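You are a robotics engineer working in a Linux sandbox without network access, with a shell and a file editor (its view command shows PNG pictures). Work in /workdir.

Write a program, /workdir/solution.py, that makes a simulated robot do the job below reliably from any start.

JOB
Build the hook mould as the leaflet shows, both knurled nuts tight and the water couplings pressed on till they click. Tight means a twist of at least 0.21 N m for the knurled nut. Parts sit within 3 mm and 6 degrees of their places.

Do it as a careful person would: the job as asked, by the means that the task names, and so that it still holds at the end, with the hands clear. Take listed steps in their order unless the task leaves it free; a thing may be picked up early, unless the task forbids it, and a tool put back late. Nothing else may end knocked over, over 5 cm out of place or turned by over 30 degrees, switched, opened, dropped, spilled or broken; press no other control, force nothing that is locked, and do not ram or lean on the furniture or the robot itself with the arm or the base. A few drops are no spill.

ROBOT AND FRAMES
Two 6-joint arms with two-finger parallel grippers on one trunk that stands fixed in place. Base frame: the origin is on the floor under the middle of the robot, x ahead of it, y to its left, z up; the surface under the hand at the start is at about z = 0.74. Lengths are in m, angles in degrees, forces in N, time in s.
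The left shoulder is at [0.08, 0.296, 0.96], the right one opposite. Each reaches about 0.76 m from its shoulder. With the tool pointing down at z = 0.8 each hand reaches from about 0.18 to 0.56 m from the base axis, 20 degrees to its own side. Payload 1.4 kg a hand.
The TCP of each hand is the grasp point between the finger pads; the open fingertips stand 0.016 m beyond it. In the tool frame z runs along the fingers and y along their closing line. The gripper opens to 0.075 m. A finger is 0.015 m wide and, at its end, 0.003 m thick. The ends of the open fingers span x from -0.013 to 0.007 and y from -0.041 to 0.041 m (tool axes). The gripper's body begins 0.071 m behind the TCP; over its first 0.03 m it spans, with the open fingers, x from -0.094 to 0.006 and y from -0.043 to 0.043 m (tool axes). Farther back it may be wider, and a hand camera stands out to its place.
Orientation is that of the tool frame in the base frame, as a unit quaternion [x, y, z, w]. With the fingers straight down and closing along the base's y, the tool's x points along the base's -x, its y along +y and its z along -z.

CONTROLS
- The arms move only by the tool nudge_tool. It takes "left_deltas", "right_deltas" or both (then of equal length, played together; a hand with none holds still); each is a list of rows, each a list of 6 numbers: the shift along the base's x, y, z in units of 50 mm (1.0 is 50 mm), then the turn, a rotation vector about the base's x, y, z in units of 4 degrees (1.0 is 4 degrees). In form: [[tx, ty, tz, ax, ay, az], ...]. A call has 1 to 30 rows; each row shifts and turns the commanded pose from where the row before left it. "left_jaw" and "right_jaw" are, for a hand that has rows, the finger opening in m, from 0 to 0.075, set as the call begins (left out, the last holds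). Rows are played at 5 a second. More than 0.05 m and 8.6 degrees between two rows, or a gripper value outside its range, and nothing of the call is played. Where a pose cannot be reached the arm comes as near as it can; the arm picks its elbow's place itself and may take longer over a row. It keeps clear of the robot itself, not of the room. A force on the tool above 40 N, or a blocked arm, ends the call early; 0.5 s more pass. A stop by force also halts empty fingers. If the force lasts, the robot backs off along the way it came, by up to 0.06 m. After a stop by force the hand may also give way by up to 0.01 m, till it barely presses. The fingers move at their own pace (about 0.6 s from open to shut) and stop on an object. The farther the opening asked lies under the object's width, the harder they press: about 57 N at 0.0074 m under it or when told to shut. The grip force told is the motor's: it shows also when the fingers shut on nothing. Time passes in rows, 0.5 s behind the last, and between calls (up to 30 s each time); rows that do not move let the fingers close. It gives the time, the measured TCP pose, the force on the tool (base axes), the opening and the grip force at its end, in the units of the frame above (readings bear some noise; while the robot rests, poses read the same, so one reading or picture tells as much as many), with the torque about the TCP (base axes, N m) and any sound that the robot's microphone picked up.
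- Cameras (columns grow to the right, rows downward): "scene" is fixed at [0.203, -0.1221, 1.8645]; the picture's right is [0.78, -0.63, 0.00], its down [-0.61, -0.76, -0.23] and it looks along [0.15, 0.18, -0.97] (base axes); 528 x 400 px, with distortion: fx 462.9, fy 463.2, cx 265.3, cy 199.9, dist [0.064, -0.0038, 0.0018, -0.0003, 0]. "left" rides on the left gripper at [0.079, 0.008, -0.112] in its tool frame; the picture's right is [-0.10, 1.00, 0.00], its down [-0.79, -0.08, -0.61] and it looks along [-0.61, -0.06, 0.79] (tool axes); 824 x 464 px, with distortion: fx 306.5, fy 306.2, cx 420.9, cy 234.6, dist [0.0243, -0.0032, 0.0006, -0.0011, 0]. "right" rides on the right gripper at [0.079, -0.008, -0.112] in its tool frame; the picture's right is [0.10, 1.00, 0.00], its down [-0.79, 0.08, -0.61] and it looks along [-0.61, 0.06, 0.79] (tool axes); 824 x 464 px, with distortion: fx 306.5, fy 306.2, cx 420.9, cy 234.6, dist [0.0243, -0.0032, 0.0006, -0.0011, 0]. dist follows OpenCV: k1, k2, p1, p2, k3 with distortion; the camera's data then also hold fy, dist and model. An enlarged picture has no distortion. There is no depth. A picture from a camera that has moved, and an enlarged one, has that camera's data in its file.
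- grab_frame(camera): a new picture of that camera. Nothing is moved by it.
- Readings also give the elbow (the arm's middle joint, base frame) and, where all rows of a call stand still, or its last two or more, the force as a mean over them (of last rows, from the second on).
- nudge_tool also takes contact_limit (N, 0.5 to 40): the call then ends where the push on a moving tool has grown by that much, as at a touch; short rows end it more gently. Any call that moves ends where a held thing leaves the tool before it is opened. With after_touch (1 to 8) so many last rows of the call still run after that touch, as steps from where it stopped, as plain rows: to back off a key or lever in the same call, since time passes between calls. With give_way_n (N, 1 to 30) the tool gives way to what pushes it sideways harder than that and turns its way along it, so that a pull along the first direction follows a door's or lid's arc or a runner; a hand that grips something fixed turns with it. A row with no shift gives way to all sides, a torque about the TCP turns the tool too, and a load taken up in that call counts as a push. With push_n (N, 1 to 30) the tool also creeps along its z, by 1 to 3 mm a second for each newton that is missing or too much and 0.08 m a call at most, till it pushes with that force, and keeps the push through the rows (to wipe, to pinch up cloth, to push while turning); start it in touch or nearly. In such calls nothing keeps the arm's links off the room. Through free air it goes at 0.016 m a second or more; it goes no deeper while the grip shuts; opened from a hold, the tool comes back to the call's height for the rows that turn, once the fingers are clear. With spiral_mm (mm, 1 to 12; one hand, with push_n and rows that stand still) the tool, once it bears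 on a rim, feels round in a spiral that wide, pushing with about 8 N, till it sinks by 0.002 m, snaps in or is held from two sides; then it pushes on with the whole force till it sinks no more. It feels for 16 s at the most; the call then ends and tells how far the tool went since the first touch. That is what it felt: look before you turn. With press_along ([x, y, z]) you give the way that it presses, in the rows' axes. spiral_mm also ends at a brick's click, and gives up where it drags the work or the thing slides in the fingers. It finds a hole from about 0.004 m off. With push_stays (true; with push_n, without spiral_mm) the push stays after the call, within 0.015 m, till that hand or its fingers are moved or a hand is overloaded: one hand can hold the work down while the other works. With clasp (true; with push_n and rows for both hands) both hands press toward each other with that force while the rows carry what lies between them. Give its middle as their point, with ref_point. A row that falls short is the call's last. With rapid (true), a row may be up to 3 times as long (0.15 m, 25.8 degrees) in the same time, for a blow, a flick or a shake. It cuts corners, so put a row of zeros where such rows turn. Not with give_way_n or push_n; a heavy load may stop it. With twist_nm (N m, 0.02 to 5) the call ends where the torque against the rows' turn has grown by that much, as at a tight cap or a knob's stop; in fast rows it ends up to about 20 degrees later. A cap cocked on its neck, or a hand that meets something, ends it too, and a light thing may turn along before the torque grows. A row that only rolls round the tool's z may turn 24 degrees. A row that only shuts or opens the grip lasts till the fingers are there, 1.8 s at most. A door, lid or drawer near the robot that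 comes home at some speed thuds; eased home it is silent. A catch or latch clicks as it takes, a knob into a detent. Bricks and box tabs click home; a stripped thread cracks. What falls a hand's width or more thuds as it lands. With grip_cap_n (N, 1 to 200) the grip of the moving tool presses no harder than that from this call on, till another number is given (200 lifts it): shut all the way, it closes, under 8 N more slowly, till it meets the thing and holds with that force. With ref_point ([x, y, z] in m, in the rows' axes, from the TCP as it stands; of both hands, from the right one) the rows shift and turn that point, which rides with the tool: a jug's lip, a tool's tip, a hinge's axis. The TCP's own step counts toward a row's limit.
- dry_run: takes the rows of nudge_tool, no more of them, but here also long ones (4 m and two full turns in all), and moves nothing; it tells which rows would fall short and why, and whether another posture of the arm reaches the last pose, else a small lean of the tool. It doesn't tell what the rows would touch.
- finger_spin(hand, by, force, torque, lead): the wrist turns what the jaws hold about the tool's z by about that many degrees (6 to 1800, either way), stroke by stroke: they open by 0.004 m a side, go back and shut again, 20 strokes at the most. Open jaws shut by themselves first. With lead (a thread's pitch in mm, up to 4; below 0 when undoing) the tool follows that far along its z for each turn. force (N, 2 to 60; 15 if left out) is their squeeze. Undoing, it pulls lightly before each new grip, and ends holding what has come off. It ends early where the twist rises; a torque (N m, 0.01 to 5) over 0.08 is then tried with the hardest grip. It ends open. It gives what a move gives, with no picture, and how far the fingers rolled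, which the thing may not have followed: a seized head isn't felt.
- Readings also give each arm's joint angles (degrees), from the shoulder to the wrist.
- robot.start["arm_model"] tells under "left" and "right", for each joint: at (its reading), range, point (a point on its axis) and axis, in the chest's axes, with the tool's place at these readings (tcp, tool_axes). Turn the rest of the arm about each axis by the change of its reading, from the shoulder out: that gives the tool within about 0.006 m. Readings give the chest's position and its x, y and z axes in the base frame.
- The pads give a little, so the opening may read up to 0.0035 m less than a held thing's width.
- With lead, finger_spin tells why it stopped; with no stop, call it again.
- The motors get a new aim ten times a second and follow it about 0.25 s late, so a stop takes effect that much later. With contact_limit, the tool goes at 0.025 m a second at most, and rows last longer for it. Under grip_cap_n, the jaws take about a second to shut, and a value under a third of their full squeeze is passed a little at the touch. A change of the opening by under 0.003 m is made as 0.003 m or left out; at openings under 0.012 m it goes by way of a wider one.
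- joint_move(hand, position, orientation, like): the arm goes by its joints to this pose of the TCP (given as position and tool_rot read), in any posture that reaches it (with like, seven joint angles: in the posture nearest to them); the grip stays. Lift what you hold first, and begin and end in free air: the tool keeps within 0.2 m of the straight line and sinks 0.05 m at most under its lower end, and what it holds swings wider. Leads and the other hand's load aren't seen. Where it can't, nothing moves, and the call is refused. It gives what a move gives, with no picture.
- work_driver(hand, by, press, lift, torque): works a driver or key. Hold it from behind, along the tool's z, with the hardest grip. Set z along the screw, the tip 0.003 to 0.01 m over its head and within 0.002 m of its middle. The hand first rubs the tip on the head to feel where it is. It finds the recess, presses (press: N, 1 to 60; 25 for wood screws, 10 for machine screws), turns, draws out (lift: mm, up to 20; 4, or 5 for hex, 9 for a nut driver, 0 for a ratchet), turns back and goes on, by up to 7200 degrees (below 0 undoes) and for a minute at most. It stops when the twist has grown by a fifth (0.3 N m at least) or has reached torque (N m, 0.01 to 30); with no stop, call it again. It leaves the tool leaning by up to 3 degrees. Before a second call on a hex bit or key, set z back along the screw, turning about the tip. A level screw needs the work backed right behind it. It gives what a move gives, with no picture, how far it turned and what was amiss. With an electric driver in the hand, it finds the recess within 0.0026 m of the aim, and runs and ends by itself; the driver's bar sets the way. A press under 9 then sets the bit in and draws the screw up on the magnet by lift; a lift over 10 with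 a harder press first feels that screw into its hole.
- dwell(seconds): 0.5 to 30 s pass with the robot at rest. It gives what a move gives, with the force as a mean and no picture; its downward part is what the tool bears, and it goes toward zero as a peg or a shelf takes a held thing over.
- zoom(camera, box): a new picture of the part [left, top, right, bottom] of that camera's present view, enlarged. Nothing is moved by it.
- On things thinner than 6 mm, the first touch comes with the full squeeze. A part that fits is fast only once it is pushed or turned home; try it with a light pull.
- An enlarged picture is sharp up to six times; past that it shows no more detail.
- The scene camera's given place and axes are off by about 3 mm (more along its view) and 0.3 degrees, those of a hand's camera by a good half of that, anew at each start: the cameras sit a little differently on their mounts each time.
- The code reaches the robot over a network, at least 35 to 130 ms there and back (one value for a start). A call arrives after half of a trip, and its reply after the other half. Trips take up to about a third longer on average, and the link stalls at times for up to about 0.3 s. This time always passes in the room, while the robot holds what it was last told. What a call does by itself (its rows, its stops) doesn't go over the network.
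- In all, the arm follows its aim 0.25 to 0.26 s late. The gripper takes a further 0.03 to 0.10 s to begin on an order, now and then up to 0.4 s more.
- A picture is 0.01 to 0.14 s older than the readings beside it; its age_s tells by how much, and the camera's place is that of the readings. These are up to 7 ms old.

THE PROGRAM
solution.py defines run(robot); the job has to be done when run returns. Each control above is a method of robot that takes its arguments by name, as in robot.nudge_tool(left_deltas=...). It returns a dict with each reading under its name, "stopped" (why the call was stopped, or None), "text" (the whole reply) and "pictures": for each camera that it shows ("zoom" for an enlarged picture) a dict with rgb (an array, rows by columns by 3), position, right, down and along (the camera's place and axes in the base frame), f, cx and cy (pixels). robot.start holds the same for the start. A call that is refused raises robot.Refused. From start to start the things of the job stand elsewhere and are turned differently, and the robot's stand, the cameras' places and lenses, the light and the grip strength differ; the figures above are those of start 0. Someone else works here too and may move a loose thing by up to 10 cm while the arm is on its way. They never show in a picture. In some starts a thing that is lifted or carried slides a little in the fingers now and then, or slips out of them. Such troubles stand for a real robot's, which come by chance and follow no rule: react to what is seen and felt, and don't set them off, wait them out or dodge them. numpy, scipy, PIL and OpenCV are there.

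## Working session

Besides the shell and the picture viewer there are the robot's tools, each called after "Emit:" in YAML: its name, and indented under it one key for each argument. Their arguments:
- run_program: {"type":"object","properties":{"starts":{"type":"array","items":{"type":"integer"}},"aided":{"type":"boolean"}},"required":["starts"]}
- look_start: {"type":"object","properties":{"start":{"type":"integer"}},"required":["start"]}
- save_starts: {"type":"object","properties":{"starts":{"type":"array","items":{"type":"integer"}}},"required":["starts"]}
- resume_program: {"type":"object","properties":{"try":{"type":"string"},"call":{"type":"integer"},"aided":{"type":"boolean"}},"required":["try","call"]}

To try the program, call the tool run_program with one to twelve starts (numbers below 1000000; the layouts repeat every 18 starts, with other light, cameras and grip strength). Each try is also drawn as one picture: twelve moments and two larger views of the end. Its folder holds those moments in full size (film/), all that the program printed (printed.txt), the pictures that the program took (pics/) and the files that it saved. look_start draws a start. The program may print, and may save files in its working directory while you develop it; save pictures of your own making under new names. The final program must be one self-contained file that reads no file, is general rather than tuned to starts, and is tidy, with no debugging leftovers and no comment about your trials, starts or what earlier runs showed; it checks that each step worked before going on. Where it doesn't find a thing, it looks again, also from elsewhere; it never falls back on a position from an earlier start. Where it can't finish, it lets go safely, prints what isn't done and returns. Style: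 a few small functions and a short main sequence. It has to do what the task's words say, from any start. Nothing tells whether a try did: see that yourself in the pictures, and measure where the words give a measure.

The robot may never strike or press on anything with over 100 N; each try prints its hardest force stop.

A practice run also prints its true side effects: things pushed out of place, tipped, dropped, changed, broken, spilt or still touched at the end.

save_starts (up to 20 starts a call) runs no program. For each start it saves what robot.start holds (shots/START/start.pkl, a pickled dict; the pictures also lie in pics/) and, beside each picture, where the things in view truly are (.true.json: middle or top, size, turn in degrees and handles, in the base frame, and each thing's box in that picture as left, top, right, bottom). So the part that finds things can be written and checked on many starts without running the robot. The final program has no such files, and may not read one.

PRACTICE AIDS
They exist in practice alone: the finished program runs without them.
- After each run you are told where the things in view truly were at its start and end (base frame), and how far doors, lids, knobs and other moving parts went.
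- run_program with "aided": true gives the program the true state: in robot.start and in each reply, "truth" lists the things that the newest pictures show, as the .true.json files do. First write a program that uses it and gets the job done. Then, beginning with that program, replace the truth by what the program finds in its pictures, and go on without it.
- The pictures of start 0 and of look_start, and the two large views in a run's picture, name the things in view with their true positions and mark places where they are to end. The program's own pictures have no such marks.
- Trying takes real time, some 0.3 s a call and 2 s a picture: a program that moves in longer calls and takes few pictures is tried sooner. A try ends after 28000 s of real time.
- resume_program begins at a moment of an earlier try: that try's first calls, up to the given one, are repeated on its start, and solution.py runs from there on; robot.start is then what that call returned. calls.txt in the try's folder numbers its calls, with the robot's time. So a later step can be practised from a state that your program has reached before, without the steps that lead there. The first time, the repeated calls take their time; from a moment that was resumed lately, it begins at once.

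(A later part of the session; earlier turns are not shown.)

```bash
cd /workdir; cat src/a_geometry.py src/b_parts.py
```

```text
import functools

import cv2
import numpy as np
from scipy.optimize import least_squares
from scipy.spatial import ConvexHull
from scipy.spatial.transform import Rotation

cv2.setNumThreads(1)

# ---------------------------------------------------------------- geometry

TABLE = 740.0
BARE, GREY, BRASS, RED, BLUE, UNSEEN = range(6)
RANDOM = np.random.default_rng(0)


def turn(axis, degrees):
    """Rotation matrix about a coordinate axis (0, 1, 2)."""
    c, s = np.cos(np.radians(degrees)), np.sin(np.radians(degrees))
    i, j = (axis + 1) % 3, (axis + 2) % 3
    R = np.eye(3)
    R[i, i], R[i, j], R[j, i], R[j, j] = c, -s, s, c
    return R


def pose(p=(0, 0, 0), R=np.eye(3)):
    T = np.eye(4)
    T[:3, :3], T[:3, 3] = R, p
    return T


def flat(x, y, z, yaw=0.0):
    return pose((x, y, z), turn(2, yaw))


def inv(T):
    return pose(-T[:3, :3].T @ T[:3, 3], T[:3, :3].T)


def apply(T, points):
    return np.asarray(points, float) @ T[:3, :3].T + T[:3, 3]


def from_twist(v):
    """Pose from a shift and a rotation vector in degrees."""
    return pose(v[:3], cv2.Rodrigues(np.radians(np.asarray(v[3:], float)))[0])


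def to_twist(T):
    return np.r_[T[:3, 3], Rotation.from_matrix(T[:3, :3]).as_rotvec(degrees=True)]


def raised(T, height):
    return pose((0, 0, height)) @ T


def heading(T):
    return np.degrees(np.arctan2(T[1, 0], T[0, 0]))


def lean(T):
    return np.degrees(np.arccos(np.clip(T[2, 2], -1, 1)))


def norm(v):
    return np.sqrt(np.einsum("...i,...i", v, v))


def apply_all(poses, points):
    return points @ poses[:, :3, :3].transpose(0, 2, 1) + poses[:, None, :3, 3]


def from_twists(twists):
    T = np.tile(np.eye(4), (len(twists), 1, 1))
    T[:, :3, :3], T[:, :3, 3] = Rotation.from_rotvec(twists[:, 3:], degrees=True).as_matrix(), twists[:, :3]
    return T


def some(count, limit):
    """Indices of at most `limit` items, evenly spread."""
    return np.linspace(0, count - 1, min(count, limit)).astype(int)


class Shape:
    """Convex solids (for hiding and collisions) and the edges that a camera can see."""

    FACES = 18

    def __init__(self, tint=GREY):
        self.tint, self.corners, self.rods, self.planes = tint, [], [], np.zeros((0, self.FACES, 4))
        self.points, self.steps, self.skin = np.zeros((3, 0, 3))
        self.tints = np.zeros(0, int)

    def solid(self, corners, tint=None):
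        hull = ConvexHull(corners)
        self.planes = np.r_[self.planes, [np.resize(np.unique(hull.equations.round(5), axis=0), (self.FACES, 4))]]
        weights = RANDOM.dirichlet((0.6, 0.6, 0.6), int(hull.area / 8 / len(hull.simplices)) + 5)
        skin = np.vstack([hull.points, *(weights @ hull.points[hull.simplices])])
        skin = skin[np.unique(np.floor(skin / max(3, hull.area ** 0.5 / 30)), axis=0, return_index=True)[1]]
        self.skin, self.tints = np.r_[self.skin, skin], np.r_[self.tints, [tint or self.tint] * len(skin)]
        self.corners.append(hull.points)
        self.centres = np.array([(c.min(0) + c.max(0)) / 2 for c in self.corners])
        self.radii = np.array([norm(c - m).max() for c, m in zip(self.corners, self.centres)])
        self.low, self.high = np.vstack(self.corners).min(0), np.vstack(self.corners).max(0)
        return self

    def line(self, *path):
        for a, b in zip(np.array(path[:-1], float), np.array(path[1:], float)):
            n = int(np.ceil(norm(b - a) / (2.5 if norm(b - a) < 60 else 5)))
            self.points = np.r_[self.points, a + (np.arange(n)[:, None] + 0.5) / n * (b - a)]
            self.steps = np.r_[self.steps, np.tile((b - a) / n, (n, 1))]
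        return self

    def outline(self, corners, z):
        return self.line(*[(x, y, z) for x, y in corners + corners[:1]])

    def circle(self, x, y, r, z):
        a = np.linspace(0, 2 * np.pi, int(8 + 2 * r), endpoint=False)
        self.points = np.r_[self.points, np.c_[x + r * np.cos(a), y + r * np.sin(a), 0 * a + z]]
        self.steps = np.r_[self.steps, np.c_[-np.sin(a), np.cos(a), 0 * a] * r * a[1]]
        return self

    def block(self, x0, x1, y0, y1, z0, z1):
        return self.solid([(x, y, z) for x in (x0, x1) for y in (y0, y1) for z in (z0, z1)])

    def frame(self, length, width, z0, z1):
        corners = rectangle(0, length, width)
        for x, y in corners:
            self.line((x, y, z0), (x, y, z1))
        return self.outline(corners, z0).outline(corners, z1)

    def box(self, length, width, height):
        return self.block(-length / 2, length / 2, -width / 2, width / 2, 0, height).frame(length, width, 0, height)

    def rod(self, x, y, r, z0, z1, rims=(), tint=None):
        a = np.arange(16) * np.pi / 8
        self.solid([(x + r * c, y + r * s, z) for c, s in zip(np.cos(a), np.sin(a)) for z in (z0, z1)], tint)
        self.rods += [(x, y, r, z) for z in np.arange(z0 + 1.25, z1, 2.5)]
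        for z in rims:
            self.circle(x, y, r, z)
        return self

    def edges(self, eye):
        """Edge points and their steps along the edge, with the outlines of rods as seen from eye."""
        if not self.rods:
            return self.points, self.steps
        x, y, r, z = np.array(self.rods * 2).T
        side = np.repeat([1, -1], len(self.rods))
        away = np.maximum(np.hypot(eye[0] - x, eye[1] - y), r)
        a = np.arctan2(eye[1] - y, eye[0] - x) + side * np.arccos(r / away)
        outline = np.c_[x + r * np.cos(a), y + r * np.sin(a), z]
        return np.r_[self.points, outline], np.r_[self.steps, np.tile((0, 0, 2.5), (len(z), 1))]


def rectangle(x, length, width):
    return [(x + i * length / 2, j * width / 2) for i, j in ((-1, -1), (1, -1), (1, 1), (-1, 1))]


class Body:
    """Something with a pose that pictures can improve."""

    def __init__(self, kind, T, stance=np.eye(4), shape=None):
        self.kind, self.pose, self.stance, self.shape = kind, T, stance, shape or SHAPES[kind]
        self.sigma, self.share = 3.0, None

    def footing(self):
        """The level frame on the table under a body that rests in its stance."""
        T = self.pose @ inv(self.stance)
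        return flat(*T[:2, 3], TABLE, heading(T))


# ---------------------------------------------------------------- the parts (origin: middle of the underside)

POST, GUIDE, NIPPLE = 106, 49, 58
POCKETS = (-69, -29, 29, 69)
PINS = ((-63, 8.5), (-23, 8.5), (23, -8.5), (63, -8.5))
HOOK = [(-13.6, 16.5), (-3.6, 20.8), (5.8, 15.8), (7.3, 8), (2.4, 4.2), (0.3, 7), (3.4, 10), (2.4, 14), (-3.6, 16.9),
        (-10.2, 14.3), (-10.2, -3.3), (12.5, -9), (14.3, -13), (13, -17.8), (-12.5, -20.8), (-15.3, -18.5)]


def make_shapes():
    base, ejector, cover = Shape().box(262, 80, 16), Shape(RED).box(176, 50, 10), Shape().box(242, 56, 12)
    pocket = Shape().block(-121, 121, -28, 28, 0, 10).frame(242, 56, 0, 16)
    spacer = Shape().box(30, 56, 30).circle(0, 0, 6.6, 30)
    runner = Shape().box(14, 48, 16)
    for k in (-1, 1):
        base.rod(k * POST, 0, 6, 16, 83, [16]).rod(k * POST, 0, 5.2, 83, 96.5).circle(k * POST, 0, 4, 98)
        base.rod(k * GUIDE, 0, 4, 16, 40, [16]).circle(k * GUIDE, 0, 2.2, 44).rod(k * POST, k * 19, 2.5, 16, 22)
        spacer.circle(0, k * 19, 3.1, 30)
        ejector.circle(k * GUIDE, 0, 4.5, 10)
        pocket.block(-121, 121, k * 24.5, k * 28, 10, 16).circle(k * POST, 0, 6.6, 16)
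        for x0, x1 in ((7.5, 10.5), (47.5, 50.5), (87.5, 121)):
            pocket.block(k * x0, k * x1, -28, 28, 10, 16)
        runner.line((-7, 2 * k, 16), (7, 2 * k, 16))
        cover.circle(k * POST, 0, 6.6, 12).rod(k * NIPPLE, 0, 3.6, 12, 20, [12], BRASS).circle(k * NIPPLE, 0, 2, 22)
    for x, y in PINS:
        ejector.rod(x, y, 2, 10, 53, tint=UNSEEN)
        pocket.circle(x, y, 2.6, 10)
    for x in (0, *POCKETS):
        pocket.outline(rectangle(x, 37 if x else 15, 49), 16).outline(rectangle(x, 37 if x else 15, 49), 10)
    insert = Shape(BRASS).box(36, 48, 16).circle(-6, -8.5, 2.5, 16).outline(HOOK, 16)
    return {
        "base": base, "pocket plate": pocket, "cover plate": cover.circle(0, 0, 6.6, 12), "ejector plate": ejector,
        "spacer": spacer, "insert": insert.outline([(-9.7, -12), (9, -12), (9, -15), (-9.7, -15)], 16),
        "wooden block": Shape(BRASS).box(40, 40, 20).circle(0, 0, 7, 20),
        "ring": Shape().rod(0, 0, 23, 0, 10, [0, 10]).circle(0, 0, 11.7, 10),
        "runner bar": runner,
        "coupling": Shape(BLUE).rod(0, 0, 8.5, 0, 16, [0, 16]).circle(0, 0, 4, 0)
        .rod(0, 0, 8.5, 16, 18.5, [18.5], BRASS).rod(0, 0, 3.8, 18.5, 34, [34], BRASS),
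        "nut": Shape(BRASS).rod(0, 0, 14.7, 3.5, 14, [3.5, 14]).rod(0, 0, 10, 0, 3.5).circle(0, 0, 5.2, 14),
        "bush": Shape().rod(0, 0, 11, 11.5, 28, [11.5, 28]).rod(0, 0, 5.8, 0, 11.5).circle(0, 0, 9.3, 29.7),
        "spring": Shape(BLUE).rod(0, 0, 7.8, 0, 19, [1.3, 18]).circle(0, 0, 5.5, 18),
    }


@functools.lru_cache(maxsize=None)
def hand_shape(gap):
    """The gripper with its camera and wrist, in the tool frame."""
    hand = Shape().block(-94, 8, -45, 45, -105, -70).block(-85, 5, -38, 38, -210, -105).block(5, 94, -22, 22, -140, -116)
    sections = ((16, -5, 3), (-9, -31, 7.5), (-54, -90, 26))
    for k in (-1, 1):
        for piece in (sections[:2], sections[1:]):
            hand.solid([(x, k * (gap / 2 + y), z) for z, back, width in piece for x in (back, 7) for y in (0, width)])
        hand.block(-94, 8, k * gap / 2, k * (gap / 2 + 28), -75, -54)
    return hand


def finger_outline(gap):
    """The fingers' outlines as their own camera sees them."""
    fingers = Shape().block(0, 1, 0, 1, -201, -200)
    for k in (-1, 1):
        for path in (((7.5, 2.15, 12.1), (7.5, 6.55, -12.9), (7.5, 18.6, -41.9)), ((7.5, -0.2, 13.2), (7.5, 1.8, 13.2)),
                     ((-10.8, 0, 10.1), (-25.4, 0, -10.9), (-38.6, 0, -31.9))):
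            fingers.line(*[(x, k * (gap / 2 + y), z) for x, y, z in path])
    return fingers


SHAPES = make_shapes()
COUNTS = dict.fromkeys(SHAPES, 1) | {"spacer": 2, "spring": 2, "insert": 4, "nut": 2, "coupling": 2}
TURNS = dict.fromkeys(SHAPES, 180) | dict.fromkeys(("ring", "nut", "bush", "spring", "coupling"), 0) | {"insert": 360}
STANCES = {kind: [np.eye(4)] for kind in SHAPES} | {"coupling": [pose((-12, 0, 8.5), turn(1, 90))]}
```

```bash
cd /workdir; cat src/c_arm.py
```

```text
# ---------------------------------------------------------------- arms

LINKS = ((0, 0, 0), (20, 0, 0), (0, 0, 264), (0, 0, 252.2), (0, 0, 74), (0, 0, 0))
AXES = (2, 1, 1, 1, 0, 2)
BENT = np.array([0, 0, -13.76, 13.76, 0, 0])
LOW, HIGH = np.array([[-148, -88, 26, -88, -88, -118], [148, 118, 175, 88, 88, 118]])
TCP = pose((44, 0, 166.3))
DOWN = pose(R=turn(1, 180))
MOUNTS = {"left": (79, 7.75, -112, -28.41, -31.36, 91.78), "right": (79, -7.75, -112, -30.56, -27.74, 81.13)}


class Trouble(Exception):
    """A step did not go as planned."""


def chain(q, errors=None):
    """The frames from the shoulder to the TCP, each followed by a small error twist."""
    errors = [np.eye(4)] * 8 if errors is None else from_twists(errors)
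    frames = [errors[0]]
    for link, axis, angle, error in zip(LINKS, AXES, q + BENT, errors[1:]):
        frames.append(frames[-1] @ pose(link, turn(axis, angle)) @ error)
    return frames + [frames[-1] @ TCP @ errors[7]]


def solve(T):
    """Joint angles for TCP poses relative to the shoulder; out of reach gives a straight elbow."""
    R = T[..., :3, :3]
    x, y, z = np.moveaxis(T[..., :3, 3] - R @ TCP[:3, 3], -1, 0)
    swing = np.arctan2(y, x)
    c, s = np.cos(swing)[..., None], np.sin(swing)[..., None]
    out, side = c * R[..., 0, :] + s * R[..., 1, :], c * R[..., 1, :] - s * R[..., 0, :]
    pitch = np.arctan2(out[..., 2], R[..., 2, 2]) % (2 * np.pi)
    r, h = np.hypot(x, y) - 20 - 74 * np.sin(pitch), z - 74 * np.cos(pitch)
    bend = np.arccos(np.clip((r * r + h * h - 264 ** 2 - 252.2 ** 2) / (2 * 264 * 252.2), -1, 1))
    lift = np.arctan2(r, h) - np.arctan2(252.2 * np.sin(bend), 264 + 252.2 * np.cos(bend))
    wrist = pitch - lift - bend, -np.arcsin(side[..., 2].clip(-1, 1)), np.arctan2(side[..., 0], side[..., 1])
    return np.degrees(np.stack((swing, lift, bend, *wrist), -1)) - BENT


def margin(q):
    return np.minimum(q - LOW, HIGH - q).min(-1)


def torques(q, force, point):
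    """The joint torques (N m) with which the arm pushes with a force at a point of the tool."""
    frames = chain(q)
    point = apply(frames[-1], point)
    return np.array([np.cross(F[:3, axis], point - F[:3, 3]) @ force for F, axis in zip(frames[1:], AXES)]) / 1000


class Kinematics:
    """Where the hand truly is for given joint readings; a Kalman filter learns the arm's errors."""

    def __init__(self, side):
        self.shoulder = pose((60, 300 * side, 960))
        sizes = np.tile([1.5, 1.5, 1.5, 0.1, 0.1, 0.1], (9, 1))
        sizes[0, :2], sizes[7], sizes[8] = 20, (1.5, 1.5, 1.5, 0.5, 0.7, 0.5), 0.7
        self.offsets = [6 * (j + 1) + 3 + axis for j, axis in enumerate(AXES)]
        sizes.flat[self.offsets] = 2.5
        self.errors, self.doubt, self.last = np.zeros(54), np.diag(sizes.ravel() ** 2), np.zeros(6)

    @staticmethod
    def loads(q):
        """How much the hand's weight bends each joint."""
        return torques(q, (0, 0, -3.3), (-44, 0, -116))

    def frames(self, q):
        return [self.shoulder @ F for F in chain(q + self.errors[48:] * self.loads(q), self.errors[:48].reshape(8, 6))]

    def tool(self, q):
        return self.frames(q)[-1]

    def roughly(self, T):
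        """Joint readings for one or many tool poses, good to a degree."""
        stand, tool = self.shoulder @ from_twist(self.errors[:6]), from_twist(self.errors[42:48])
        return solve(inv(stand) @ T @ inv(tool)) - self.errors[self.offsets]

    def joints(self, T):
        q = goal = self.roughly(T)
        for _ in range(3):
            q = q + goal - self.roughly(self.tool(q))
        return q

    def slope(self, q):
        frames = self.frames(q)
        H = np.hstack([carry_twist(inv(F) @ frames[-1]) for F in frames])
        return np.c_[H, H[:, self.offsets] * self.loads(q)]

    def loosen(self, degrees):
        self.doubt[self.offsets, self.offsets] += np.square(degrees)

    def expect(self, q):
        """The covariance of the tool's pose; play in the gears adds to it whenever the joints have moved."""
        motion, self.last = np.abs(q - self.last), q
        self.loosen(np.sqrt(np.minimum(motion, 0.06) ** 2 + 1e-4 * motion + 1e-4))
        H = self.slope(q)
        return H @ self.doubt @ H.T

    def learn(self, q, T, covariance):
        """Take in a tool pose and its covariance that were fitted with this filter's own as a prior."""
        H = self.slope(q)
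        prior = H @ self.doubt @ H.T
        gain = self.doubt @ H.T @ np.linalg.inv(prior)
        for _ in range(3):
            self.errors += gain @ to_twist(inv(self.tool(q)) @ T)
        self.doubt -= gain @ (prior - covariance) @ gain.T


class Arm:
    def __init__(self, robot, name):
        self.robot, self.name, self.side = robot, name, 1 if name == "left" else -1
        self.model, self.mount = Kinematics(self.side), from_twist(MOUNTS[name])
        self.held = self.grip = None
        self.note(robot.start)
        self.aim = self.q
        self.find_mount(View(robot.start["pictures"][name], self))

    def find_mount(self, view):
        """Correct the camera's place on the hand by where it sees the fingers."""
        fingers = Body("fingers", view.hand.pose, shape=finger_outline(self.gap))
        fit([view], [fingers], [Hint(fingers, (2, 2, 2, 0.1, 0.1, 0.1), fingers.pose)], reaches=(8, 5, 3, 2))
        self.mount = inv(fingers.pose) @ view.camera

    def note(self, reply):
        R = Rotation.from_quat(reply[self.name + "_tool_rot"]).as_matrix()
        self.q = solve(inv(self.model.shoulder) @ pose(np.multiply(reply[self.name + "_position"], 1000), R))
        self.gap, self.reply = 1000 * reply[self.name + "_finger_gap"], reply

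    @property
    def pose(self):
        return self.model.tool(self.q)

    def hand(self):
        return Body("hand", self.pose, shape=hand_shape(round(self.gap)))

    def look(self):
        return View(self.robot.grab_frame(camera=self.name)["pictures"][self.name], self)

    def play(self, path, step=40, jaw=None, rest=0, **options):
        """Move the aim through joint waypoints, in rows of at most `step` mm."""
        poses = [chain(self.aim)[-1]]
        for a, b in zip([self.aim, *path], path):
            n = int(np.ceil(max(np.abs(b - a) @ (9, 9, 8, 4.5, 3.5, 1) / step / 3, 1)))
            while True:
                leg = [chain(a + (b - a) * k / n)[-1] for k in range(n + 1)]
                size = max(max(norm(r[:3]) * 50 / step, norm(r[3:]) * 4 / min(8.4, step / 3)) for r in rows_between(leg))
                if size <= 1:
                    break
                n = max(n + 1, int(n * size))
            poses += leg[1:]
        rows = rows_between(poses + poses[-1:] * rest)
        if jaw is not None:
            options[self.name + "_jaw"] = float(np.clip(jaw, 0, 75)) / 1000
        for i in range(0, len(rows), 30):
            self.note(self.robot.nudge_tool(**{self.name + "_deltas": rows[i:i + 30]}, **options))
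            if self.reply["stopped"]:
                self.aim = self.q
                raise Trouble(self.reply["stopped"])
        self.aim = path[-1] if len(path) else self.aim
        CALL(self)  #D

    def jaw(self, gap, force=200):
        self.play([], jaw=gap, rest=4, grip_cap_n=force)


def rows_between(poses):
    return [[*(b[:3, 3] - a[:3, 3]) / 50, *to_twist(b @ inv(a))[3:] / 4] for a, b in zip(poses, poses[1:])]
```

```bash
cd /workdir; cat src/d_fit.py
```

```text
# ---------------------------------------------------------------- fitting shapes to pictures

class View:
    """A picture from an arm's camera, with the hand as a body whose pose can be fitted."""

    def __init__(self, picture, arm):
        self.arm, self.q, self.hand, self.rgb = arm, arm.q, arm.hand(), picture["rgb"]
        self.f = np.array([picture["f"], picture.get("fy", picture["f"])])
        self.centre = np.array([picture["cx"], picture["cy"]])
        self.dist = picture.get("dist", np.zeros(5))
        self.size = np.array(self.rgb.shape[1::-1])
        smooth = cv2.GaussianBlur(self.rgb.astype(np.float32), (0, 0), 0.7)
        self.gx, self.gy = (cv2.Sobel(smooth, -1, i, 1 - i, scale=1 / 8) for i in (1, 0))
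        self.tints = tints_of(smooth)

    @property
    def camera(self):
        return self.hand.pose @ self.arm.mount

    def project(self, points):
        p = apply(inv(self.camera), points)
        x, y = (np.where(p[..., 2] > 20, p[..., i] / np.maximum(p[..., 2], 20), 2.0).clip(-2, 2) for i in (0, 1))
        k1, k2, p1, p2, _ = self.dist
        r2 = x * x + y * y
        s = 1 + r2 * (k1 + k2 * r2) + 2 * (p1 * y + p2 * x)
        return np.stack((x * s + p2 * r2, y * s + p1 * r2), -1) * self.f + self.centre

    def inside(self, uv, border=3):
        return np.all((uv > border) & (uv < self.size - 1 - border), axis=-1)

    def directions(self, blur):
        """The picture's edge directions, as vectors of twice their angle."""
        xx, yy, xy = (np.einsum("ijk,ijk->ij", a, b) for a, b in ((self.gx,) * 2, (self.gy,) * 2, (self.gx, self.gy)))
        return cv2.GaussianBlur(np.dstack((yy - xx, -2 * xy)) / (xx + yy + 80)[..., None], (0, 0), blur)


def tints_of(rgb):
    """Sort the pixels into the blue of the bare table and the colours of the parts."""
    r, g, b = np.moveaxis(rgb / (rgb.sum(2, keepdims=True) + 20), 2, 0)
    blueness = b - r
    table = np.median(blueness[blueness > min(0.06, np.percentile(blueness, 90))])
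    tests = r - g > 0.2, blueness < -0.08, (blueness < 0.4 * table) | (g > b), blueness > table + 0.1
    return np.select(tests, (RED, BRASS, GREY, BLUE), BARE).astype(np.uint8)


def sample(image, uv):
    return cv2.remap(image, uv.astype(np.float32), None, cv2.INTER_LINEAR)


class Solids:
    """All convex solids of some bodies, in the base frame."""

    def __init__(self, bodies):
        self.centres = np.vstack([apply(b.pose, b.shape.centres) for b in bodies])
        self.radii = np.concatenate([b.shape.radii for b in bodies])
        self.planes = np.vstack([b.shape.planes @ inv(b.pose) for b in bodies])

    def hide(self, eye, points):
        """Which points cannot be seen from eye?"""
        rays, centres = points - eye, self.centres - eye
        along = (rays / norm(rays)[:, None]) @ centres.T
        near = (np.sum(centres ** 2, 1) - along ** 2 < self.radii ** 2) & (along - self.radii < norm(rays)[:, None])
        i, j = np.nonzero(near)
        height = (self.planes @ np.r_[eye, 1] + 0.25)[j]
        rate = np.einsum("nkd,nd->nk", self.planes[j, :, :3], rays[i]) + 1e-9
        enter = np.where(rate < 0, -height / rate, 0).max(1, initial=0)
        leave = np.where(rate > 0, -height / rate, 1).min(1, initial=1)
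        return np.bincount(i[enter < leave], minlength=len(points)) > 0

    def distance(self, points, limit=30.0):
        """A lower bound of each point's distance from the solids (below zero: inside), up to limit."""
        i, j = np.nonzero(norm(points[:, None] - self.centres) < self.radii + limit)
        out = np.full(len(points), limit)
        np.minimum.at(out, i, (np.einsum("nkd,nd->nk", self.planes[j, :, :3], points[i]) + self.planes[j, :, 3]).max(1))
        return out


class Edges:
    """The edges of some bodies that a view should show, and what the picture has across them."""

    def __init__(self, view, bodies, solids):
        self.view, self.bodies = view, bodies
        eye = view.camera[:3, 3]
        local = [b.shape.edges(apply(inv(b.pose), eye)) for b in bodies]
        points = np.vstack([apply(b.pose, p) for b, (p, _) in zip(bodies, local)])
        steps = np.vstack([s @ b.pose[:3, :3].T for b, (_, s) in zip(bodies, local)])
        uv = view.project(points)
        keep = np.flatnonzero(view.inside(uv))
        keep = keep[~solids.hide(eye, points[keep])]
        self.owner = np.repeat(np.arange(len(bodies)), [len(p) for p, _ in local])[keep]
        self.local, self.uv = np.vstack([p for p, _ in local])[keep], uv[keep]
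        self.points, self.steps = points[keep], steps[keep]
        along = (view.project(points[keep] + 0.1 * steps[keep]) - self.uv) * 10
        self.weight = np.minimum(norm(along) / 5, 1)
        self.normal = along[:, ::-1] * (1, -1) / (norm(along)[:, None] + 1e-9)

    def search(self, reach):
        """Keep the strongest steps of colour within reach (pixels) of each edge point."""
        offsets = np.arange(-reach - 1, reach + 2.0)
        uv = self.uv[:, None] + self.normal[:, None] * offsets[:, None]
        gx, gy = sample(self.view.gx, uv), sample(self.view.gy, uv)
        nx, ny = self.normal[:, 0, None, None], self.normal[:, 1, None, None]
        across, along = norm(gx * nx + gy * ny), norm(gx * ny - gy * nx)
        a, b, c = across[:, :-2], across[:, 1:-1], across[:, 2:]
        peak = (b > a) & (b >= c) & (b > 1.6 * along[:, 1:-1]) & self.view.inside(uv[:, 1:-1], 1)
        strength = peak * b * b / (b * b + 30) * np.minimum(0.4 + b / 50, 1.3)
        place = offsets[1:-1] + 0.5 * (a - c) / np.minimum(a - 2 * b + c, -1e-6) * peak
        best = np.argsort(-strength, axis=1)[:, :4]
        self.strength, self.place = (np.take_along_axis(v, best, 1) for v in (strength, place))
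        return self

    def match(self, spread):
        """The points in the base frame, how far each is from its picture edge, and how sure that is."""
        poses = np.array([b.pose for b in self.bodies])[self.owner]
        points = np.einsum("nij,nj->ni", poses[:, :3, :3], self.local) + poses[:, :3, 3]
        gaps = self.place - np.sum((self.view.project(points) - self.uv) * self.normal, 1)[:, None]
        w = self.strength * np.exp(-0.5 * (gaps / spread) ** 2)
        return points, np.sum(w * gaps, 1) / (w.sum(1) + 1e-9), w.sum(1) / (w.sum(1) + 0.15)

    def slope(self, points):
        """Pixels across the edge for each mm that a point moves."""
        R = self.view.camera[:3, :3]
        p = apply(inv(self.view.camera), points)
        depth = np.maximum(p[:, 2:], 20)
        g = np.c_[self.normal, -np.sum(self.normal * p[:, :2], 1, keepdims=True) / depth]
        return g * self.view.f[0] / depth @ R.T


def twist_slope(T, points, slope):
    """Turn slopes per mm of point motion into slopes per twist of the frame T."""
    return np.c_[slope @ T[:3, :3], np.radians(np.cross(points - T[:3, 3], slope) @ T[:3, :3])]


class Hint:
    """Expect a body at pose T (relative to an anchor, if given), with sigmas or a covariance in `axes`."""

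    def __init__(self, body, doubt, T, anchor=None, axes=np.eye(4)):
        self.body, self.pose, self.anchor, self.axes = body, T, anchor, axes
        self.weight = np.linalg.inv(np.linalg.cholesky(doubt) if np.ndim(doubt) == 2 else np.diag(doubt))

    def rows(self):
        expected = (self.anchor.pose @ self.pose if self.anchor else self.pose) @ self.axes
        slopes = {self.body: self.weight @ carry_twist(self.axes)}
        if self.anchor:
            slopes[self.anchor] = -self.weight @ carry_twist(self.pose @ self.axes)
        return -self.weight @ to_twist(inv(expected) @ self.body.pose @ self.axes), slopes


def carry_twist(T):
    """The matrix that gives, for a twist of a frame, the twist of the frame T that is fixed in it."""
    R = T[:3, :3].T
    return np.block([[R, R @ np.radians(np.cross(np.eye(3), T[:3, 3])).T], [np.zeros((3, 3)), R]])


def fit(views, bodies, hints, others=(), reaches=(8, 4, 2)):
    """Move the hinted bodies and cameras until the bodies' edges lie on the pictures' edges.

    `others` only hide things. Returns, for each body, the share of its visible edge points that
    have a picture edge on them and the number of those points, and for each hinted one its covariance.
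    """
    free = {b: slice(6 * i, 6 * i + 6) for i, b in enumerate(dict.fromkeys(h.body for h in hints))}
    information = np.eye(6 * len(free))
    for reach in reaches:
        solids = Solids([*bodies, *others])
        found = [e.search(reach) for e in (Edges(v, bodies, solids) for v in views) if len(e.uv)]
        for spread in np.geomspace(0.6 * reach, max(0.25 * reach, 0.7), 4) if free else ():
            rows = [edge_rows(e, spread, free) for e in found] + [hint_rows(h, free) for h in hints]
            J, r = np.vstack([j for j, _ in rows]), np.concatenate([r for _, r in rows])
            information = J.T @ J
            step = np.linalg.solve(information, J.T @ r)
            for body, columns in free.items():
                body.pose = body.pose @ from_twist(step[columns])
    hit, seen = np.zeros((2, len(bodies)))
    for e in found:
        hit += np.bincount(e.owner, e.weight * e.match(0.8)[2], len(bodies))
        seen += np.bincount(e.owner, e.weight, len(bodies))
    covariance = np.linalg.inv(information)
    return Fit(dict(zip(bodies, hit / (seen + 1e-6))), dict(zip(bodies, seen)),
               {b: covariance[c, c] for b, c in free.items()})


class Fit:
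    def __init__(self, share, seen, covariance):
        self.share, self.seen, self.covariance = share, seen, covariance


def edge_rows(edges, spread, free):
    points, gaps, sure = edges.match(spread)
    slope, J = edges.slope(points), np.zeros((len(gaps), 6 * len(free)))
    if edges.view.hand in free:
        J[:, free[edges.view.hand]] = -twist_slope(edges.view.hand.pose, points, slope)
    for i, body in enumerate(edges.bodies):
        if body in free:
            own = edges.owner == i
            J[own, free[body]] += twist_slope(body.pose, points[own], slope[own])
    w = np.sqrt(edges.weight * sure) / (1.3 * spread)
    return J * w[:, None], gaps * w


def hint_rows(hint, free):
    r, slopes = hint.rows()
    J = np.zeros((6, 6 * len(free)))
    for body, slope in slopes.items():
        if body in free:
            J[:, free[body]] = slope
    return J, r
```

```bash
cd /workdir; cat src/e_find.py src/f_world.py
```

```text
# ---------------------------------------------------------------- finding things

GRID = np.stack(np.meshgrid(np.arange(140, 820, 5), np.arange(-640, 640, 5), TABLE), -1)[:, :, 0]


def resting(body, sigma):
    """Expect a body to rest on the table within sigma of where it is."""
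    doubt = sigma, sigma, 0.15, 0.15, 0.15, 30 * sigma / body.shape.high[0] ** 0.9
    return Hint(body, doubt, body.footing() @ body.stance, axes=inv(body.stance))


def agreement(view, directions, poses, points, steps):
    """How well some edges lie on the picture's edges, for each of many poses."""
    uv = view.project(apply_all(poses, points))
    x, y = np.moveaxis(view.project(apply_all(poses, points + 0.2 * steps)) - uv, -1, 0)
    found = sample(directions, uv)
    return np.mean((found[..., 0] * (x * x - y * y) + found[..., 1] * 2 * x * y) / (x * x + y * y + 0.01), 1)


def align(view, bodies, others, covariance):
    """Shift a hand whose pose is far from certain until the known bodies match its picture."""
    edges, start = Edges(view, bodies, Solids([*bodies, *others])), view.hand.pose
    pick, twists = some(len(edges.uv), 300), np.zeros((30, 6))
    points, steps = apply(inv(start), edges.points[pick]), edges.steps[pick] @ start[:3, :3]
    for blur, scale in ((6, 1.3), (4, 0.6), (3, 0.3), (2, 0.15), (1.2, 0.07)) if len(pick) else ():
        twists = np.repeat(twists, 30, 0) + scale * RANDOM.multivariate_normal(np.zeros(6), covariance, 900)
        score = agreement(view, view.directions(blur), start @ np.linalg.inv(from_twists(twists)), points, steps)
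        twists = twists[np.argsort(-score)[:30]]
    view.hand.pose = start @ from_twist(twists[0])


def unexplained(view, bodies):
    """The picture's tints, without its border and the places that known bodies cover."""
    tints = view.tints.copy()
    tints[[0, -1]] = tints[:, [0, -1]] = UNSEEN
    for body in bodies:
        for corners in body.shape.corners:
            points = apply(body.pose, corners)
            if apply(inv(view.camera), points)[:, 2].min() > 20:
                outline = cv2.convexHull(view.project(points).round().astype(np.int32))
                cv2.fillConvexPoly(tints, outline, UNSEEN)
                cv2.polylines(tints, [outline], True, UNSEEN, 3)
    return tints


def tints_at(view, tints, points):
    u, v = np.moveaxis(view.project(points).round().clip(0, view.size - 1).astype(int), -1, 0)
    return tints[v, u]


def open_table(view):
    """Which cells of GRID are not part of something big that is no table, like the floor or the leaflet."""
    foreign = np.uint8(tints_at(view, view.tints, GRID) != BARE)
    return cv2.dilate(cv2.erode(foreign, np.ones((21, 21))), np.ones((23, 23))) == 0


def likeness(view, tints, shape, stance, poses, count):
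    """For each footing: the share of the shape that shows its tints, and of its surroundings that is table."""
    skin = apply(stance, shape.skin)
    mirrors = (shape.tints == GREY) & (skin[:, 2] < np.percentile(skin[:, 2], 65) - 0.1)
    pick = np.flatnonzero((shape.tints != UNSEEN) & ~mirrors)
    pick = pick[some(len(pick), count)]
    middle, half = (skin.max(0) + skin.min(0)) / 2, np.ptp(skin, axis=0) / 2
    inner = middle + (skin[pick] - middle) * np.maximum(1 - 2 / half, 0.7)
    a = np.linspace(0, 2 * np.pi, count // 2, endpoint=False)
    around = (middle + (half + 9) * (1.3 * np.c_[np.cos(a), np.sin(a), 0 * a]).clip(-1, 1)) * (1, 1, 0)
    on, off = (tints_at(view, tints, apply_all(poses, p)) for p in (inner, around))
    return np.mean((on == shape.tints[pick]) + 0.4 * (on == UNSEEN), 1), np.mean((off == BARE) + 0.5 * (off == UNSEEN), 1)


def candidates(view, tints, kind, stance):
    """The few places on the table where a thing of this kind would best explain the picture."""
    shape, above = SHAPES[kind], 1e3 * stance[2, :3]
    near = norm(GRID - view.camera[:3, 3]) < 1.9 * (view.camera[2, 3] - TABLE)
    height = np.percentile(apply(stance, shape.skin)[:, 2], 65)
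    seeds = GRID[near & open_table(view) & (tints_at(view, tints, GRID + (0, 0, height)) == shape.tint)]
    period = TURNS[kind] if lean(stance) < 1 else 360
    twists = np.repeat(np.c_[seeds, 0 * seeds][some(len(seeds), 1000)], 12 if period else 1, 0)
    twists[:, 5] = RANDOM.uniform(0, period, len(twists))
    points, steps = shape.edges(above)
    pick = np.flatnonzero(~Solids([Body(kind, np.eye(4))]).hide(above, points))
    pick = pick[some(len(pick), 80)]
    points, steps = apply(stance, points[pick]), steps[pick] @ stance[:3, :3].T
    wander = np.array([4, 4, 0, 0, 0, min(300 / shape.high[0], 15, period)])
    for blur, keep, scale in ((0, 60, 1), (2.5, 30, 0.5), (1.5, 12, 0.25), (1.0, 4, 0)):
        if not len(twists):
            return []
        poses = from_twists(twists)
        colour, bare = likeness(view, tints, shape, stance, poses, 48 if blur else 24)
        score = colour + 0.7 * bare + (blur and 1.5 * blur * agreement(view, view.directions(blur), poses, points, steps))
        best = distinct(twists, np.where((colour > 0.4) & (bare > 0.3), score, -1), 3 * wander * max(scale, 0.5), keep)
        twists = np.repeat(best, 25 if scale else 1, 0)
        twists += scale * wander * RANDOM.normal(size=twists.shape)
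    return [Body(kind, T @ stance, stance) for T in from_twists(twists)]


def distinct(twists, score, apart, count):
    """The best twists, no two of them alike."""
    chosen = []
    while len(chosen) < count and score.max() > 0:
        chosen.append(twists[score.argmax()])
        score = np.where(np.all(np.abs(twists - chosen[-1]) <= apart, 1), -1, score)
    return np.reshape(chosen, (-1, 6))


def find(view, kind, known):
    """The thing of a kind that the picture shows best besides the known bodies, if any."""
    tints, best = unexplained(view, known), (0, None)
    for body in [b for stance in STANCES[kind] for b in candidates(view, tints, kind, stance)]:
        result = fit([view], [body], [resting(body, 3)], known, reaches=(4, 2))
        body.share, seen = result.share[body], result.seen[body]
        colour, bare = likeness(view, tints, body.shape, body.stance, body.footing()[None], 100)
        need = 0.42 if body.shape.tint == BLUE else 0.55 + 0.5 * max(0.7 - bare[0], 0)
        FOUND(view, kind, body.share, seen, colour[0], bare[0], body)  #D
        if body.share > need and seen > 0.08 * len(body.shape.points) and colour > 0.6:
            best = max(best, ((body.share + colour[0] - 0.9) * seen ** 0.5, body), key=lambda b: b[0])
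    return best[1]


def find_base(view):
    """The base in a picture from an arm that is not yet calibrated: (merit, hand's pose seen from the base)."""
    start, prior, found = view.hand.pose, view.arm.model.expect(view.q), [(0, None)]
    for base in candidates(view, unexplained(view, [view.hand]), "base", np.eye(4)):
        swing = carry_twist(inv(base.pose) @ start) * (5, 5, 6, 2.5, 2.5, 1.5)
        align(view, [base], [view.hand], swing @ swing.T)
        result = fit([view], [base], [Hint(view.hand, prior, start), resting(base, 20)], [view.hand], reaches=(5, 3, 2))
        found.append(((result.share[base] - 0.5) * result.seen[base], inv(base.pose) @ view.hand.pose))
        view.hand.pose = start
    return max(found, key=lambda f: f[0])


class World:
    """What the robot believes: the base, the loose things on the table and the parts built in."""

    def __init__(self, arms):
        self.arms, self.base, self.loose, self.built = arms, None, [], {}
        self.table = np.zeros(GRID.shape[:2], np.uint8)

    def bodies(self):
        return [self.base, *self.built, *self.loose]

    def missing(self, kind):
        held = [arm.held for arm in self.arms if arm.held]
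        return COUNTS[kind] - sum(b.kind == kind for b in self.bodies() + held)

    def cloud(self, without=None):
        """Points on all obstacles. Far places where no table was seen count as the leaflet's slope."""
        unknown = cv2.morphologyEx(np.uint8(GRID[..., 0] > 540) * (1 - self.table), cv2.MORPH_OPEN, np.ones((9, 9)))
        depth = 5 * cv2.distanceTransform(unknown, cv2.DIST_L2, 3)[::2, ::2]
        slope = (GRID[::2, ::2] + depth[..., None] * (0, 0, 1.7))[(depth > 0) & (depth < 130)]
        return np.vstack([slope] + [apply(b.pose, b.shape.skin) for b in self.bodies() if b is not without])

    def calibrate(self, views):
        """Learn a fresh arm's errors from its views of the base, and find the things in them."""
        best = 0, None, None
        for view in views:
            best = max(best, (*find_base(view), view), key=lambda b: b[0])
            if best[0] > 50:
                break
        merit, seen_from_base, view = best
        if merit < 25:
            return False
        if self.base is None:
            T = view.hand.pose @ inv(seen_from_base)
            self.base = Body("base", flat(*T[:2, 3], TABLE, heading(T)))
        options = [self.base.pose @ flat(0, 0, 0, a) @ seen_from_base for a in (0, 180)]
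        self.update(view, min(options, key=lambda T: norm(to_twist(inv(T) @ view.hand.pose))))
        self.search(view)
        done, rest = [view], [v for v in views if v is not view]
        while rest:
            view = min(rest, key=lambda v: min(norm(v.q - d.q) for d in done))
            rest.remove(view)
            if self.update(view):
                self.search(view)
                done.append(view)
        return True

    def update(self, view, start=None, hints=()):
        """Fit the hand, what it holds and everything it sees. Tells whether the picture bears that out."""
        arm, hand = view.arm, view.hand
        hand.pose, prior = arm.model.tool(view.q), arm.model.expect(view.q)
        hints, held = [Hint(hand, prior, hand.pose), *hints], [arm.held] if arm.held else []
        if start is not None:
            hand.pose = start
        elif np.trace(prior[:3, :3]) > 6 and not held:
            align(view, self.bodies(), [hand], prior)
        for body in held:
            body.pose = hand.pose @ arm.grip
            hints.append(Hint(body, body.sigma * np.array([1, 0.5, 1, 0.6, 1, 0.6]), arm.grip, hand, inv(arm.grip) @ PAD))
        bodies = [b for b in self.bodies() if view.inside(view.project(b.pose[:3, 3]), -150) or b is self.base] + held
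        before = {b: b.pose for b in bodies}
        hints += [resting(b, b.sigma) for b in bodies if b in self.loose]
        hints += [self.built[b].hint(b) for b in bodies if b in self.built]
        result = fit([view], bodies, hints, [hand], reaches=(7, 4, 2))
        share = sum(result.share[b] * result.seen[b] for b in bodies) / (sum(result.seen.values()) + 20)
        for body in bodies:
            body.share = result.share[body] if result.seen[body] > min(0.12 * len(body.shape.points), 12) else None
            if share < 0.45 or result.share[body] < 0.45:
                body.pose = before[body]
            elif body in self.loose:
                body.pose = body.footing() @ body.stance
                body.sigma = 0.6 + np.trace(result.covariance[body][:3, :3] / 2) ** 0.5
        SEEN(self, view, bodies, result, share)  #D
        if share < 0.45:
            return False
        arm.model.learn(view.q, hand.pose, result.covariance[hand])
        self.chart(view)
        return True

    def chart(self, view):
        """Mark where the view shows the bare table or a known thing on it."""
        tints = unexplained(view, [view.hand])
        near = norm(GRID - view.camera[:3, 3]) < 2.5 * (view.camera[2, 3] - TABLE)
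        bare = np.uint8(near & (tints_at(view, tints, GRID) == BARE))
        self.table |= cv2.morphologyEx(bare, cv2.MORPH_OPEN, np.ones((5, 5)))
        for body in [self.base, *self.loose]:
            cells = (apply(body.pose, np.vstack(body.shape.corners))[:, :2] - GRID[0, 0, :2]) / 5
            outline = cv2.convexHull(cells.round().astype(np.int32))
            cv2.polylines(cv2.fillConvexPoly(self.table, outline, 1), [outline], True, 1, 5)

    def search(self, view, least=0.6):
        """Look again for the things that fit badly, forget those that are gone, and look for the missing."""
        for body in [b for b in self.loose if b.share is not None and b.share < least]:
            self.loose.remove(body)
            known = [*self.bodies(), view.hand]
            colour, _ = likeness(view, unexplained(view, known), body.shape, body.stance, body.footing()[None], 100)
            if colour > 0.33:
                better = find(view, body.kind, known)
                near = better and norm(better.pose[:3, 3] - body.pose[:3, 3]) < 60
                self.loose.append(better if better and better.share > body.share + (0.03 if near else 0.25) else body)
        for kind in SHAPES:
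            while self.missing(kind) > 0 and (body := find(view, kind, [*self.bodies(), view.hand])):
                self.loose.append(body)
        for body in self.loose:
            body.share = None


class Seat:
    """Where a part belongs on an anchor, and how far above that it first meets a post, pin or rim."""

    def __init__(self, kind, anchor, place, entry):
        self.kind, self.anchor, self.place, self.entry = kind, anchor, place, entry

    def poses(self):
        return [self.anchor.pose @ self.place @ flat(0, 0, 0, a) for a in range(0, 360, TURNS[self.kind] or 15)]

    def nearest(self, T):
        """The one of the seat's equivalent poses that is most like T."""
        place, period = self.anchor.pose @ self.place, TURNS[self.kind] or 1e-3
        return place @ flat(0, 0, 0, round(heading(inv(place) @ T) / period) * period)

    def hint(self, body, sigma=0.4):
        doubt = sigma * np.array([1, 1, 0.5, *[25 / body.shape.high[0]] * 2, 50 / body.shape.high[0]])
        return Hint(body, doubt, inv(self.anchor.pose) @ self.nearest(body.pose), self.anchor)
```

```bash
cd /workdir; cat src/g_plan.py
```

```text
# ---------------------------------------------------------------- planning

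PAD = pose((1, 0, 10))
HOVER = 55
ANY, ALONG, ACROSS = range(0, 180, 15), [90], [0]
ASKEW = 6  # the cost of a grasp that only serves to fetch a part nearer
PINCHES = {  # place along the part, height of the fingertips, directions of the closing line, width, cost
    "spacer": [(0, 14, ALONG, 30, 0), (0, 14, ACROSS, 56, 0.3), (0, 14, [65, 115], 50, ASKEW)],
    "ejector plate": [(0, 2.5, ACROSS, 50, 0), (0, 20, [69.7], 53, 2)],
    "pocket plate": [(0, 3, ACROSS, 56, 0), (0, 11.3, ALONG, 21, 3)],
    "cover plate": [(0, 2.5, ACROSS, 56, 0), (NIPPLE, 13.5, ANY, 7.2, ASKEW), (-NIPPLE, 13.5, ANY, 7.2, ASKEW)],
    "insert": [(0, 7, ACROSS, 48, 0), (0, 7, ALONG, 36, 0.5), (0, 6, [68, 112], 55, ASKEW), (0, 6, [20, 160], 62, ASKEW)],
    "runner bar": [(0, 7, ACROSS, 48, 0), (0, 7, ALONG, 14, 0.5), (0, 6, [50, 70, 110, 130], 45, ASKEW)],
    "spring": [(0, 7, ANY, 15.6, 0)],
    "nut": [(0, 3.5, ANY, 29.4, 0)],
    "bush": [(0, 15, ANY, 22, 0)],
    "ring": [(0, 2.5, ANY, 46, 0)],
    "coupling": [(0, 5, ANY, 17, 0)],
}
BULK = np.array([c for corners in hand_shape(60).corners for c in corners if c[2] < -30])


def pinches(kind, stance):
    return PINCHES[kind] if lean(stance) < 1 else [(0, 2, ACROSS, 17, 0)]


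class Grasps:
    """The ways to take a part that rests in a stance, as poses of the hand in the part's frame."""

    def __init__(self, kind, stance):
        rows = []
        for x, tip, directions, width, cost in pinches(kind, stance):
            for tilt in (-40, -30, -20, -10, 0, 10, 20, 30, 40, 50, 55):
                height, R = tip + 6 * np.abs(turn(1, tilt)[2]).sum(), turn(1, 180 - tilt)
                rows += [(inv(stance) @ flat(x, 0, height, a + flip) @ pose(R=R) @ inv(PAD), width, cost, x != 0)
                         for a in directions for flip in (0, 180)]
        self.pose, self.width, self.cost, self.drags = map(np.array, zip(*rows))


class Move:
    """Take a body by a grasp and bring it to a goal: its seat, or a stance on the table."""

    def __init__(self, cost, arm, body, grasps, index, goal, stance=None):
        self.cost, self.arm, self.body, self.goal, self.stance = cost, arm, body, goal, stance
        self.grasp, self.width, self.drags = grasps.pose[index], grasps.width[index], grasps.drags[index]


def strain(arm, hands, rise):
    """How awkward poses of the hand are, also `rise` above; infinite where the arm cannot take them."""
    room = np.minimum(*(margin(arm.model.roughly(raised(hands, h))) for h in (0, rise)))
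    cost = np.where(room > 0, 25 / (room.clip(0, 30) + 2.5) - 0.77 + 5 * (1 + hands[..., 2, 2]), np.inf)
    possible = np.isfinite(cost)
    bulk = apply_all(hands[possible], np.r_[BULK, inv(TCP)[None, :3, 3]])
    away = bulk[..., :2] - arm.model.frames(arm.q)[0][:2, 3]
    free = (bulk[..., 2].min(1) > TABLE + 6) & (norm(away).min(1) > 90) & (away[:, -1, 0] > 160)
    cost[possible] += np.where(free, 0, np.inf)
    return cost


def clearance(bodies, cloud, limit=12.0):
    solids = Solids(bodies)
    low, high = (solids.centres - solids.radii[:, None]).min(0), (solids.centres + solids.radii[:, None]).max(0)
    return solids.distance(cloud[np.all((cloud > low - limit) & (cloud < high + limit), 1)], limit).min(initial=limit)


class Planner:
    """Finds the best move for one body: straight to a seat, or by way of a free spot on the table."""

    def __init__(self, world, body, goals, rise):
        self.world, self.body, self.goals, self.rise = world, body, np.array(goals), rise
        self.cloud, self.known = world.cloud(without=body), {}

    def crowding(self, place, grasp, width):
        hand = Body("hand", place @ grasp, shape=hand_shape(round(width + 8)))
        key = hand.pose.round(2).tobytes()
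            room = clearance([hand], np.r_[self.cloud, apply(place, self.body.shape.skin)], 3.5)
            self.known[key] = (3.5 - room) ** 2 / 3 if room > 0.3 else np.inf

    def costs(self, places, grasps, rise, careful=True):
        """The cost for each arm, place of the body and grasp."""
        cost = np.array([strain(arm, places[:, None] @ grasps.pose, rise) for arm in self.world.arms])
        for i, j in zip(*np.nonzero(np.isfinite(cost).any(0))) if careful else ():
            cost[:, i, j] += self.crowding(places[i], grasps.pose[j], grasps.width[j])
        return cost

    def seating(self, grasps):
        return self.costs(self.goals, grasps, self.rise) + np.where(grasps.cost < ASKEW, 0, np.inf)

    def spots(self, stance):
        """Poses of the body on free parts of the table near the base."""
        free = self.world.table.copy()
        i, j = ((self.cloud[:, :2] - GRID[0, 0, :2]) / 5).round().clip(0, np.array(free.shape[::-1]) - 1).astype(int).T
        free[j, i] = 0
        room = 5 * cv2.distanceTransform(free, cv2.DIST_L2, 3)
        twists = RANDOM.uniform((260, -450, TABLE, 0, 0, 0), (560, 450, TABLE, 0, 0, 360), (6000, 6))
        spots = from_twists(twists) @ stance
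        skin = self.body.shape.skin[some(len(self.body.shape.skin), 150)]
        cells = (apply_all(spots, skin)[..., :2] - GRID[0, 0, :2]) / 5
        return spots[sample(room, cells).min(1) > 16][:300]

    def best(self):
        body, arms = self.body, self.world.arms
        grasps = Grasps(body.kind, body.stance)
        take = self.costs(body.pose[None], grasps, HOVER) + grasps.cost
        total = take + self.seating(grasps)
        a, g, n = np.unravel_index(total.argmin(), total.shape)
        moves = [Move(total[a, g, n], arms[a], body, grasps, n, self.goals[g])]
        for stance in STANCES[body.kind] if moves[0].cost > 4 else ():
            moves += self.detours(grasps, take, stance)
        return min(moves, key=lambda move: move.cost)

    def detours(self, grasps, take, stance):
        spots, then = self.spots(stance), Grasps(self.body.kind, stance)
        seating, moves = self.seating(then).min(1, keepdims=True) + then.cost, []
        away = norm(spots[:, :2, 3] - self.goals[0, :2, 3])
        second = np.minimum((self.costs(spots, then, HOVER, False) + seating).min((0, 2)), 40 + away / 50)
        shift = norm(spots[:, :2, 3] - self.body.pose[:2, 3])[:, None] * np.where(grasps.drags, 0.03, 0.002)
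        total = (take + self.costs(spots, grasps, HOVER, False) + shift).min(0).min(1) + second
        for i in np.argsort(total)[:60]:
            if not np.isfinite(total[i]) or len(moves) == 3:
                break
            first = take + self.costs(spots[i:i + 1], grasps, HOVER) + shift[i]
            if not self.slides(spots[i]):
                first[..., grasps.drags] = np.inf
            rest = min((self.costs(spots[i:i + 1], then, HOVER) + seating).min(), 40 + away[i] / 50)
            a, _, n = np.unravel_index(first.argmin(), first.shape)
            if np.isfinite(first.min()):
                moves.append(Move(3 + first.min() + rest, self.world.arms[a], self.body, grasps, n, spots[i], stance))
        return moves

    def slides(self, goal):
        """Is the way free to drag the body over the table to the goal?"""
        way = [Body(self.body.kind, T) for T in between(self.body.pose, goal, 12)]
        return abs(heading(inv(self.body.pose) @ goal)) < 60 and clearance(way[1:], self.cloud) > 5


def between(a, b, count):
    """Poses from a to b."""
    return a @ from_twists(np.linspace(0, 1, count + 1)[:, None] * to_twist(inv(a) @ b))


def route(world, arm, goal, gap):
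    """Joint waypoints to the goal: the lowest way that keeps the hand and its load clear of everything."""
    cloud, ends = world.cloud(), (arm.pose, arm.model.tool(goal))

    def room(q):
        T = arm.model.tool(q)
        bodies = [Body("hand", T, shape=hand_shape(round(gap)))] + [Body(b.kind, T @ arm.grip) for b in [arm.held] if b]
        lowest = min(apply(b.pose, np.vstack(b.shape.corners))[:, 2].min() for b in bodies)
        return min(clearance(bodies, cloud, 18.0), lowest - TABLE)

    need, best = min(room(arm.q) - 1, room(goal) - 1, 15), (-np.inf, None)
    for level in min(T[2, 3] for T in ends) + np.array([0, 30, 60, 90, 120, 160, 220]):
        path = [arm.model.joints(raised(T, max(level - T[2, 3], 0))).clip(LOW + 2, HIGH - 2) for T in ends]
        steps = int(np.abs(path[1] - path[0]) @ (9, 9, 8, 4.5, 3.5, 2) / 25) + 2
        least = min(room(q) - max(need, 15 * min(k, steps - 1 - k, 2) / 2) for k, q in enumerate(np.linspace(*path, steps)))
        best = max(best, (least, path + [goal]), key=lambda b: b[0])
        if least >= 0:
            break
    return best[1]
```

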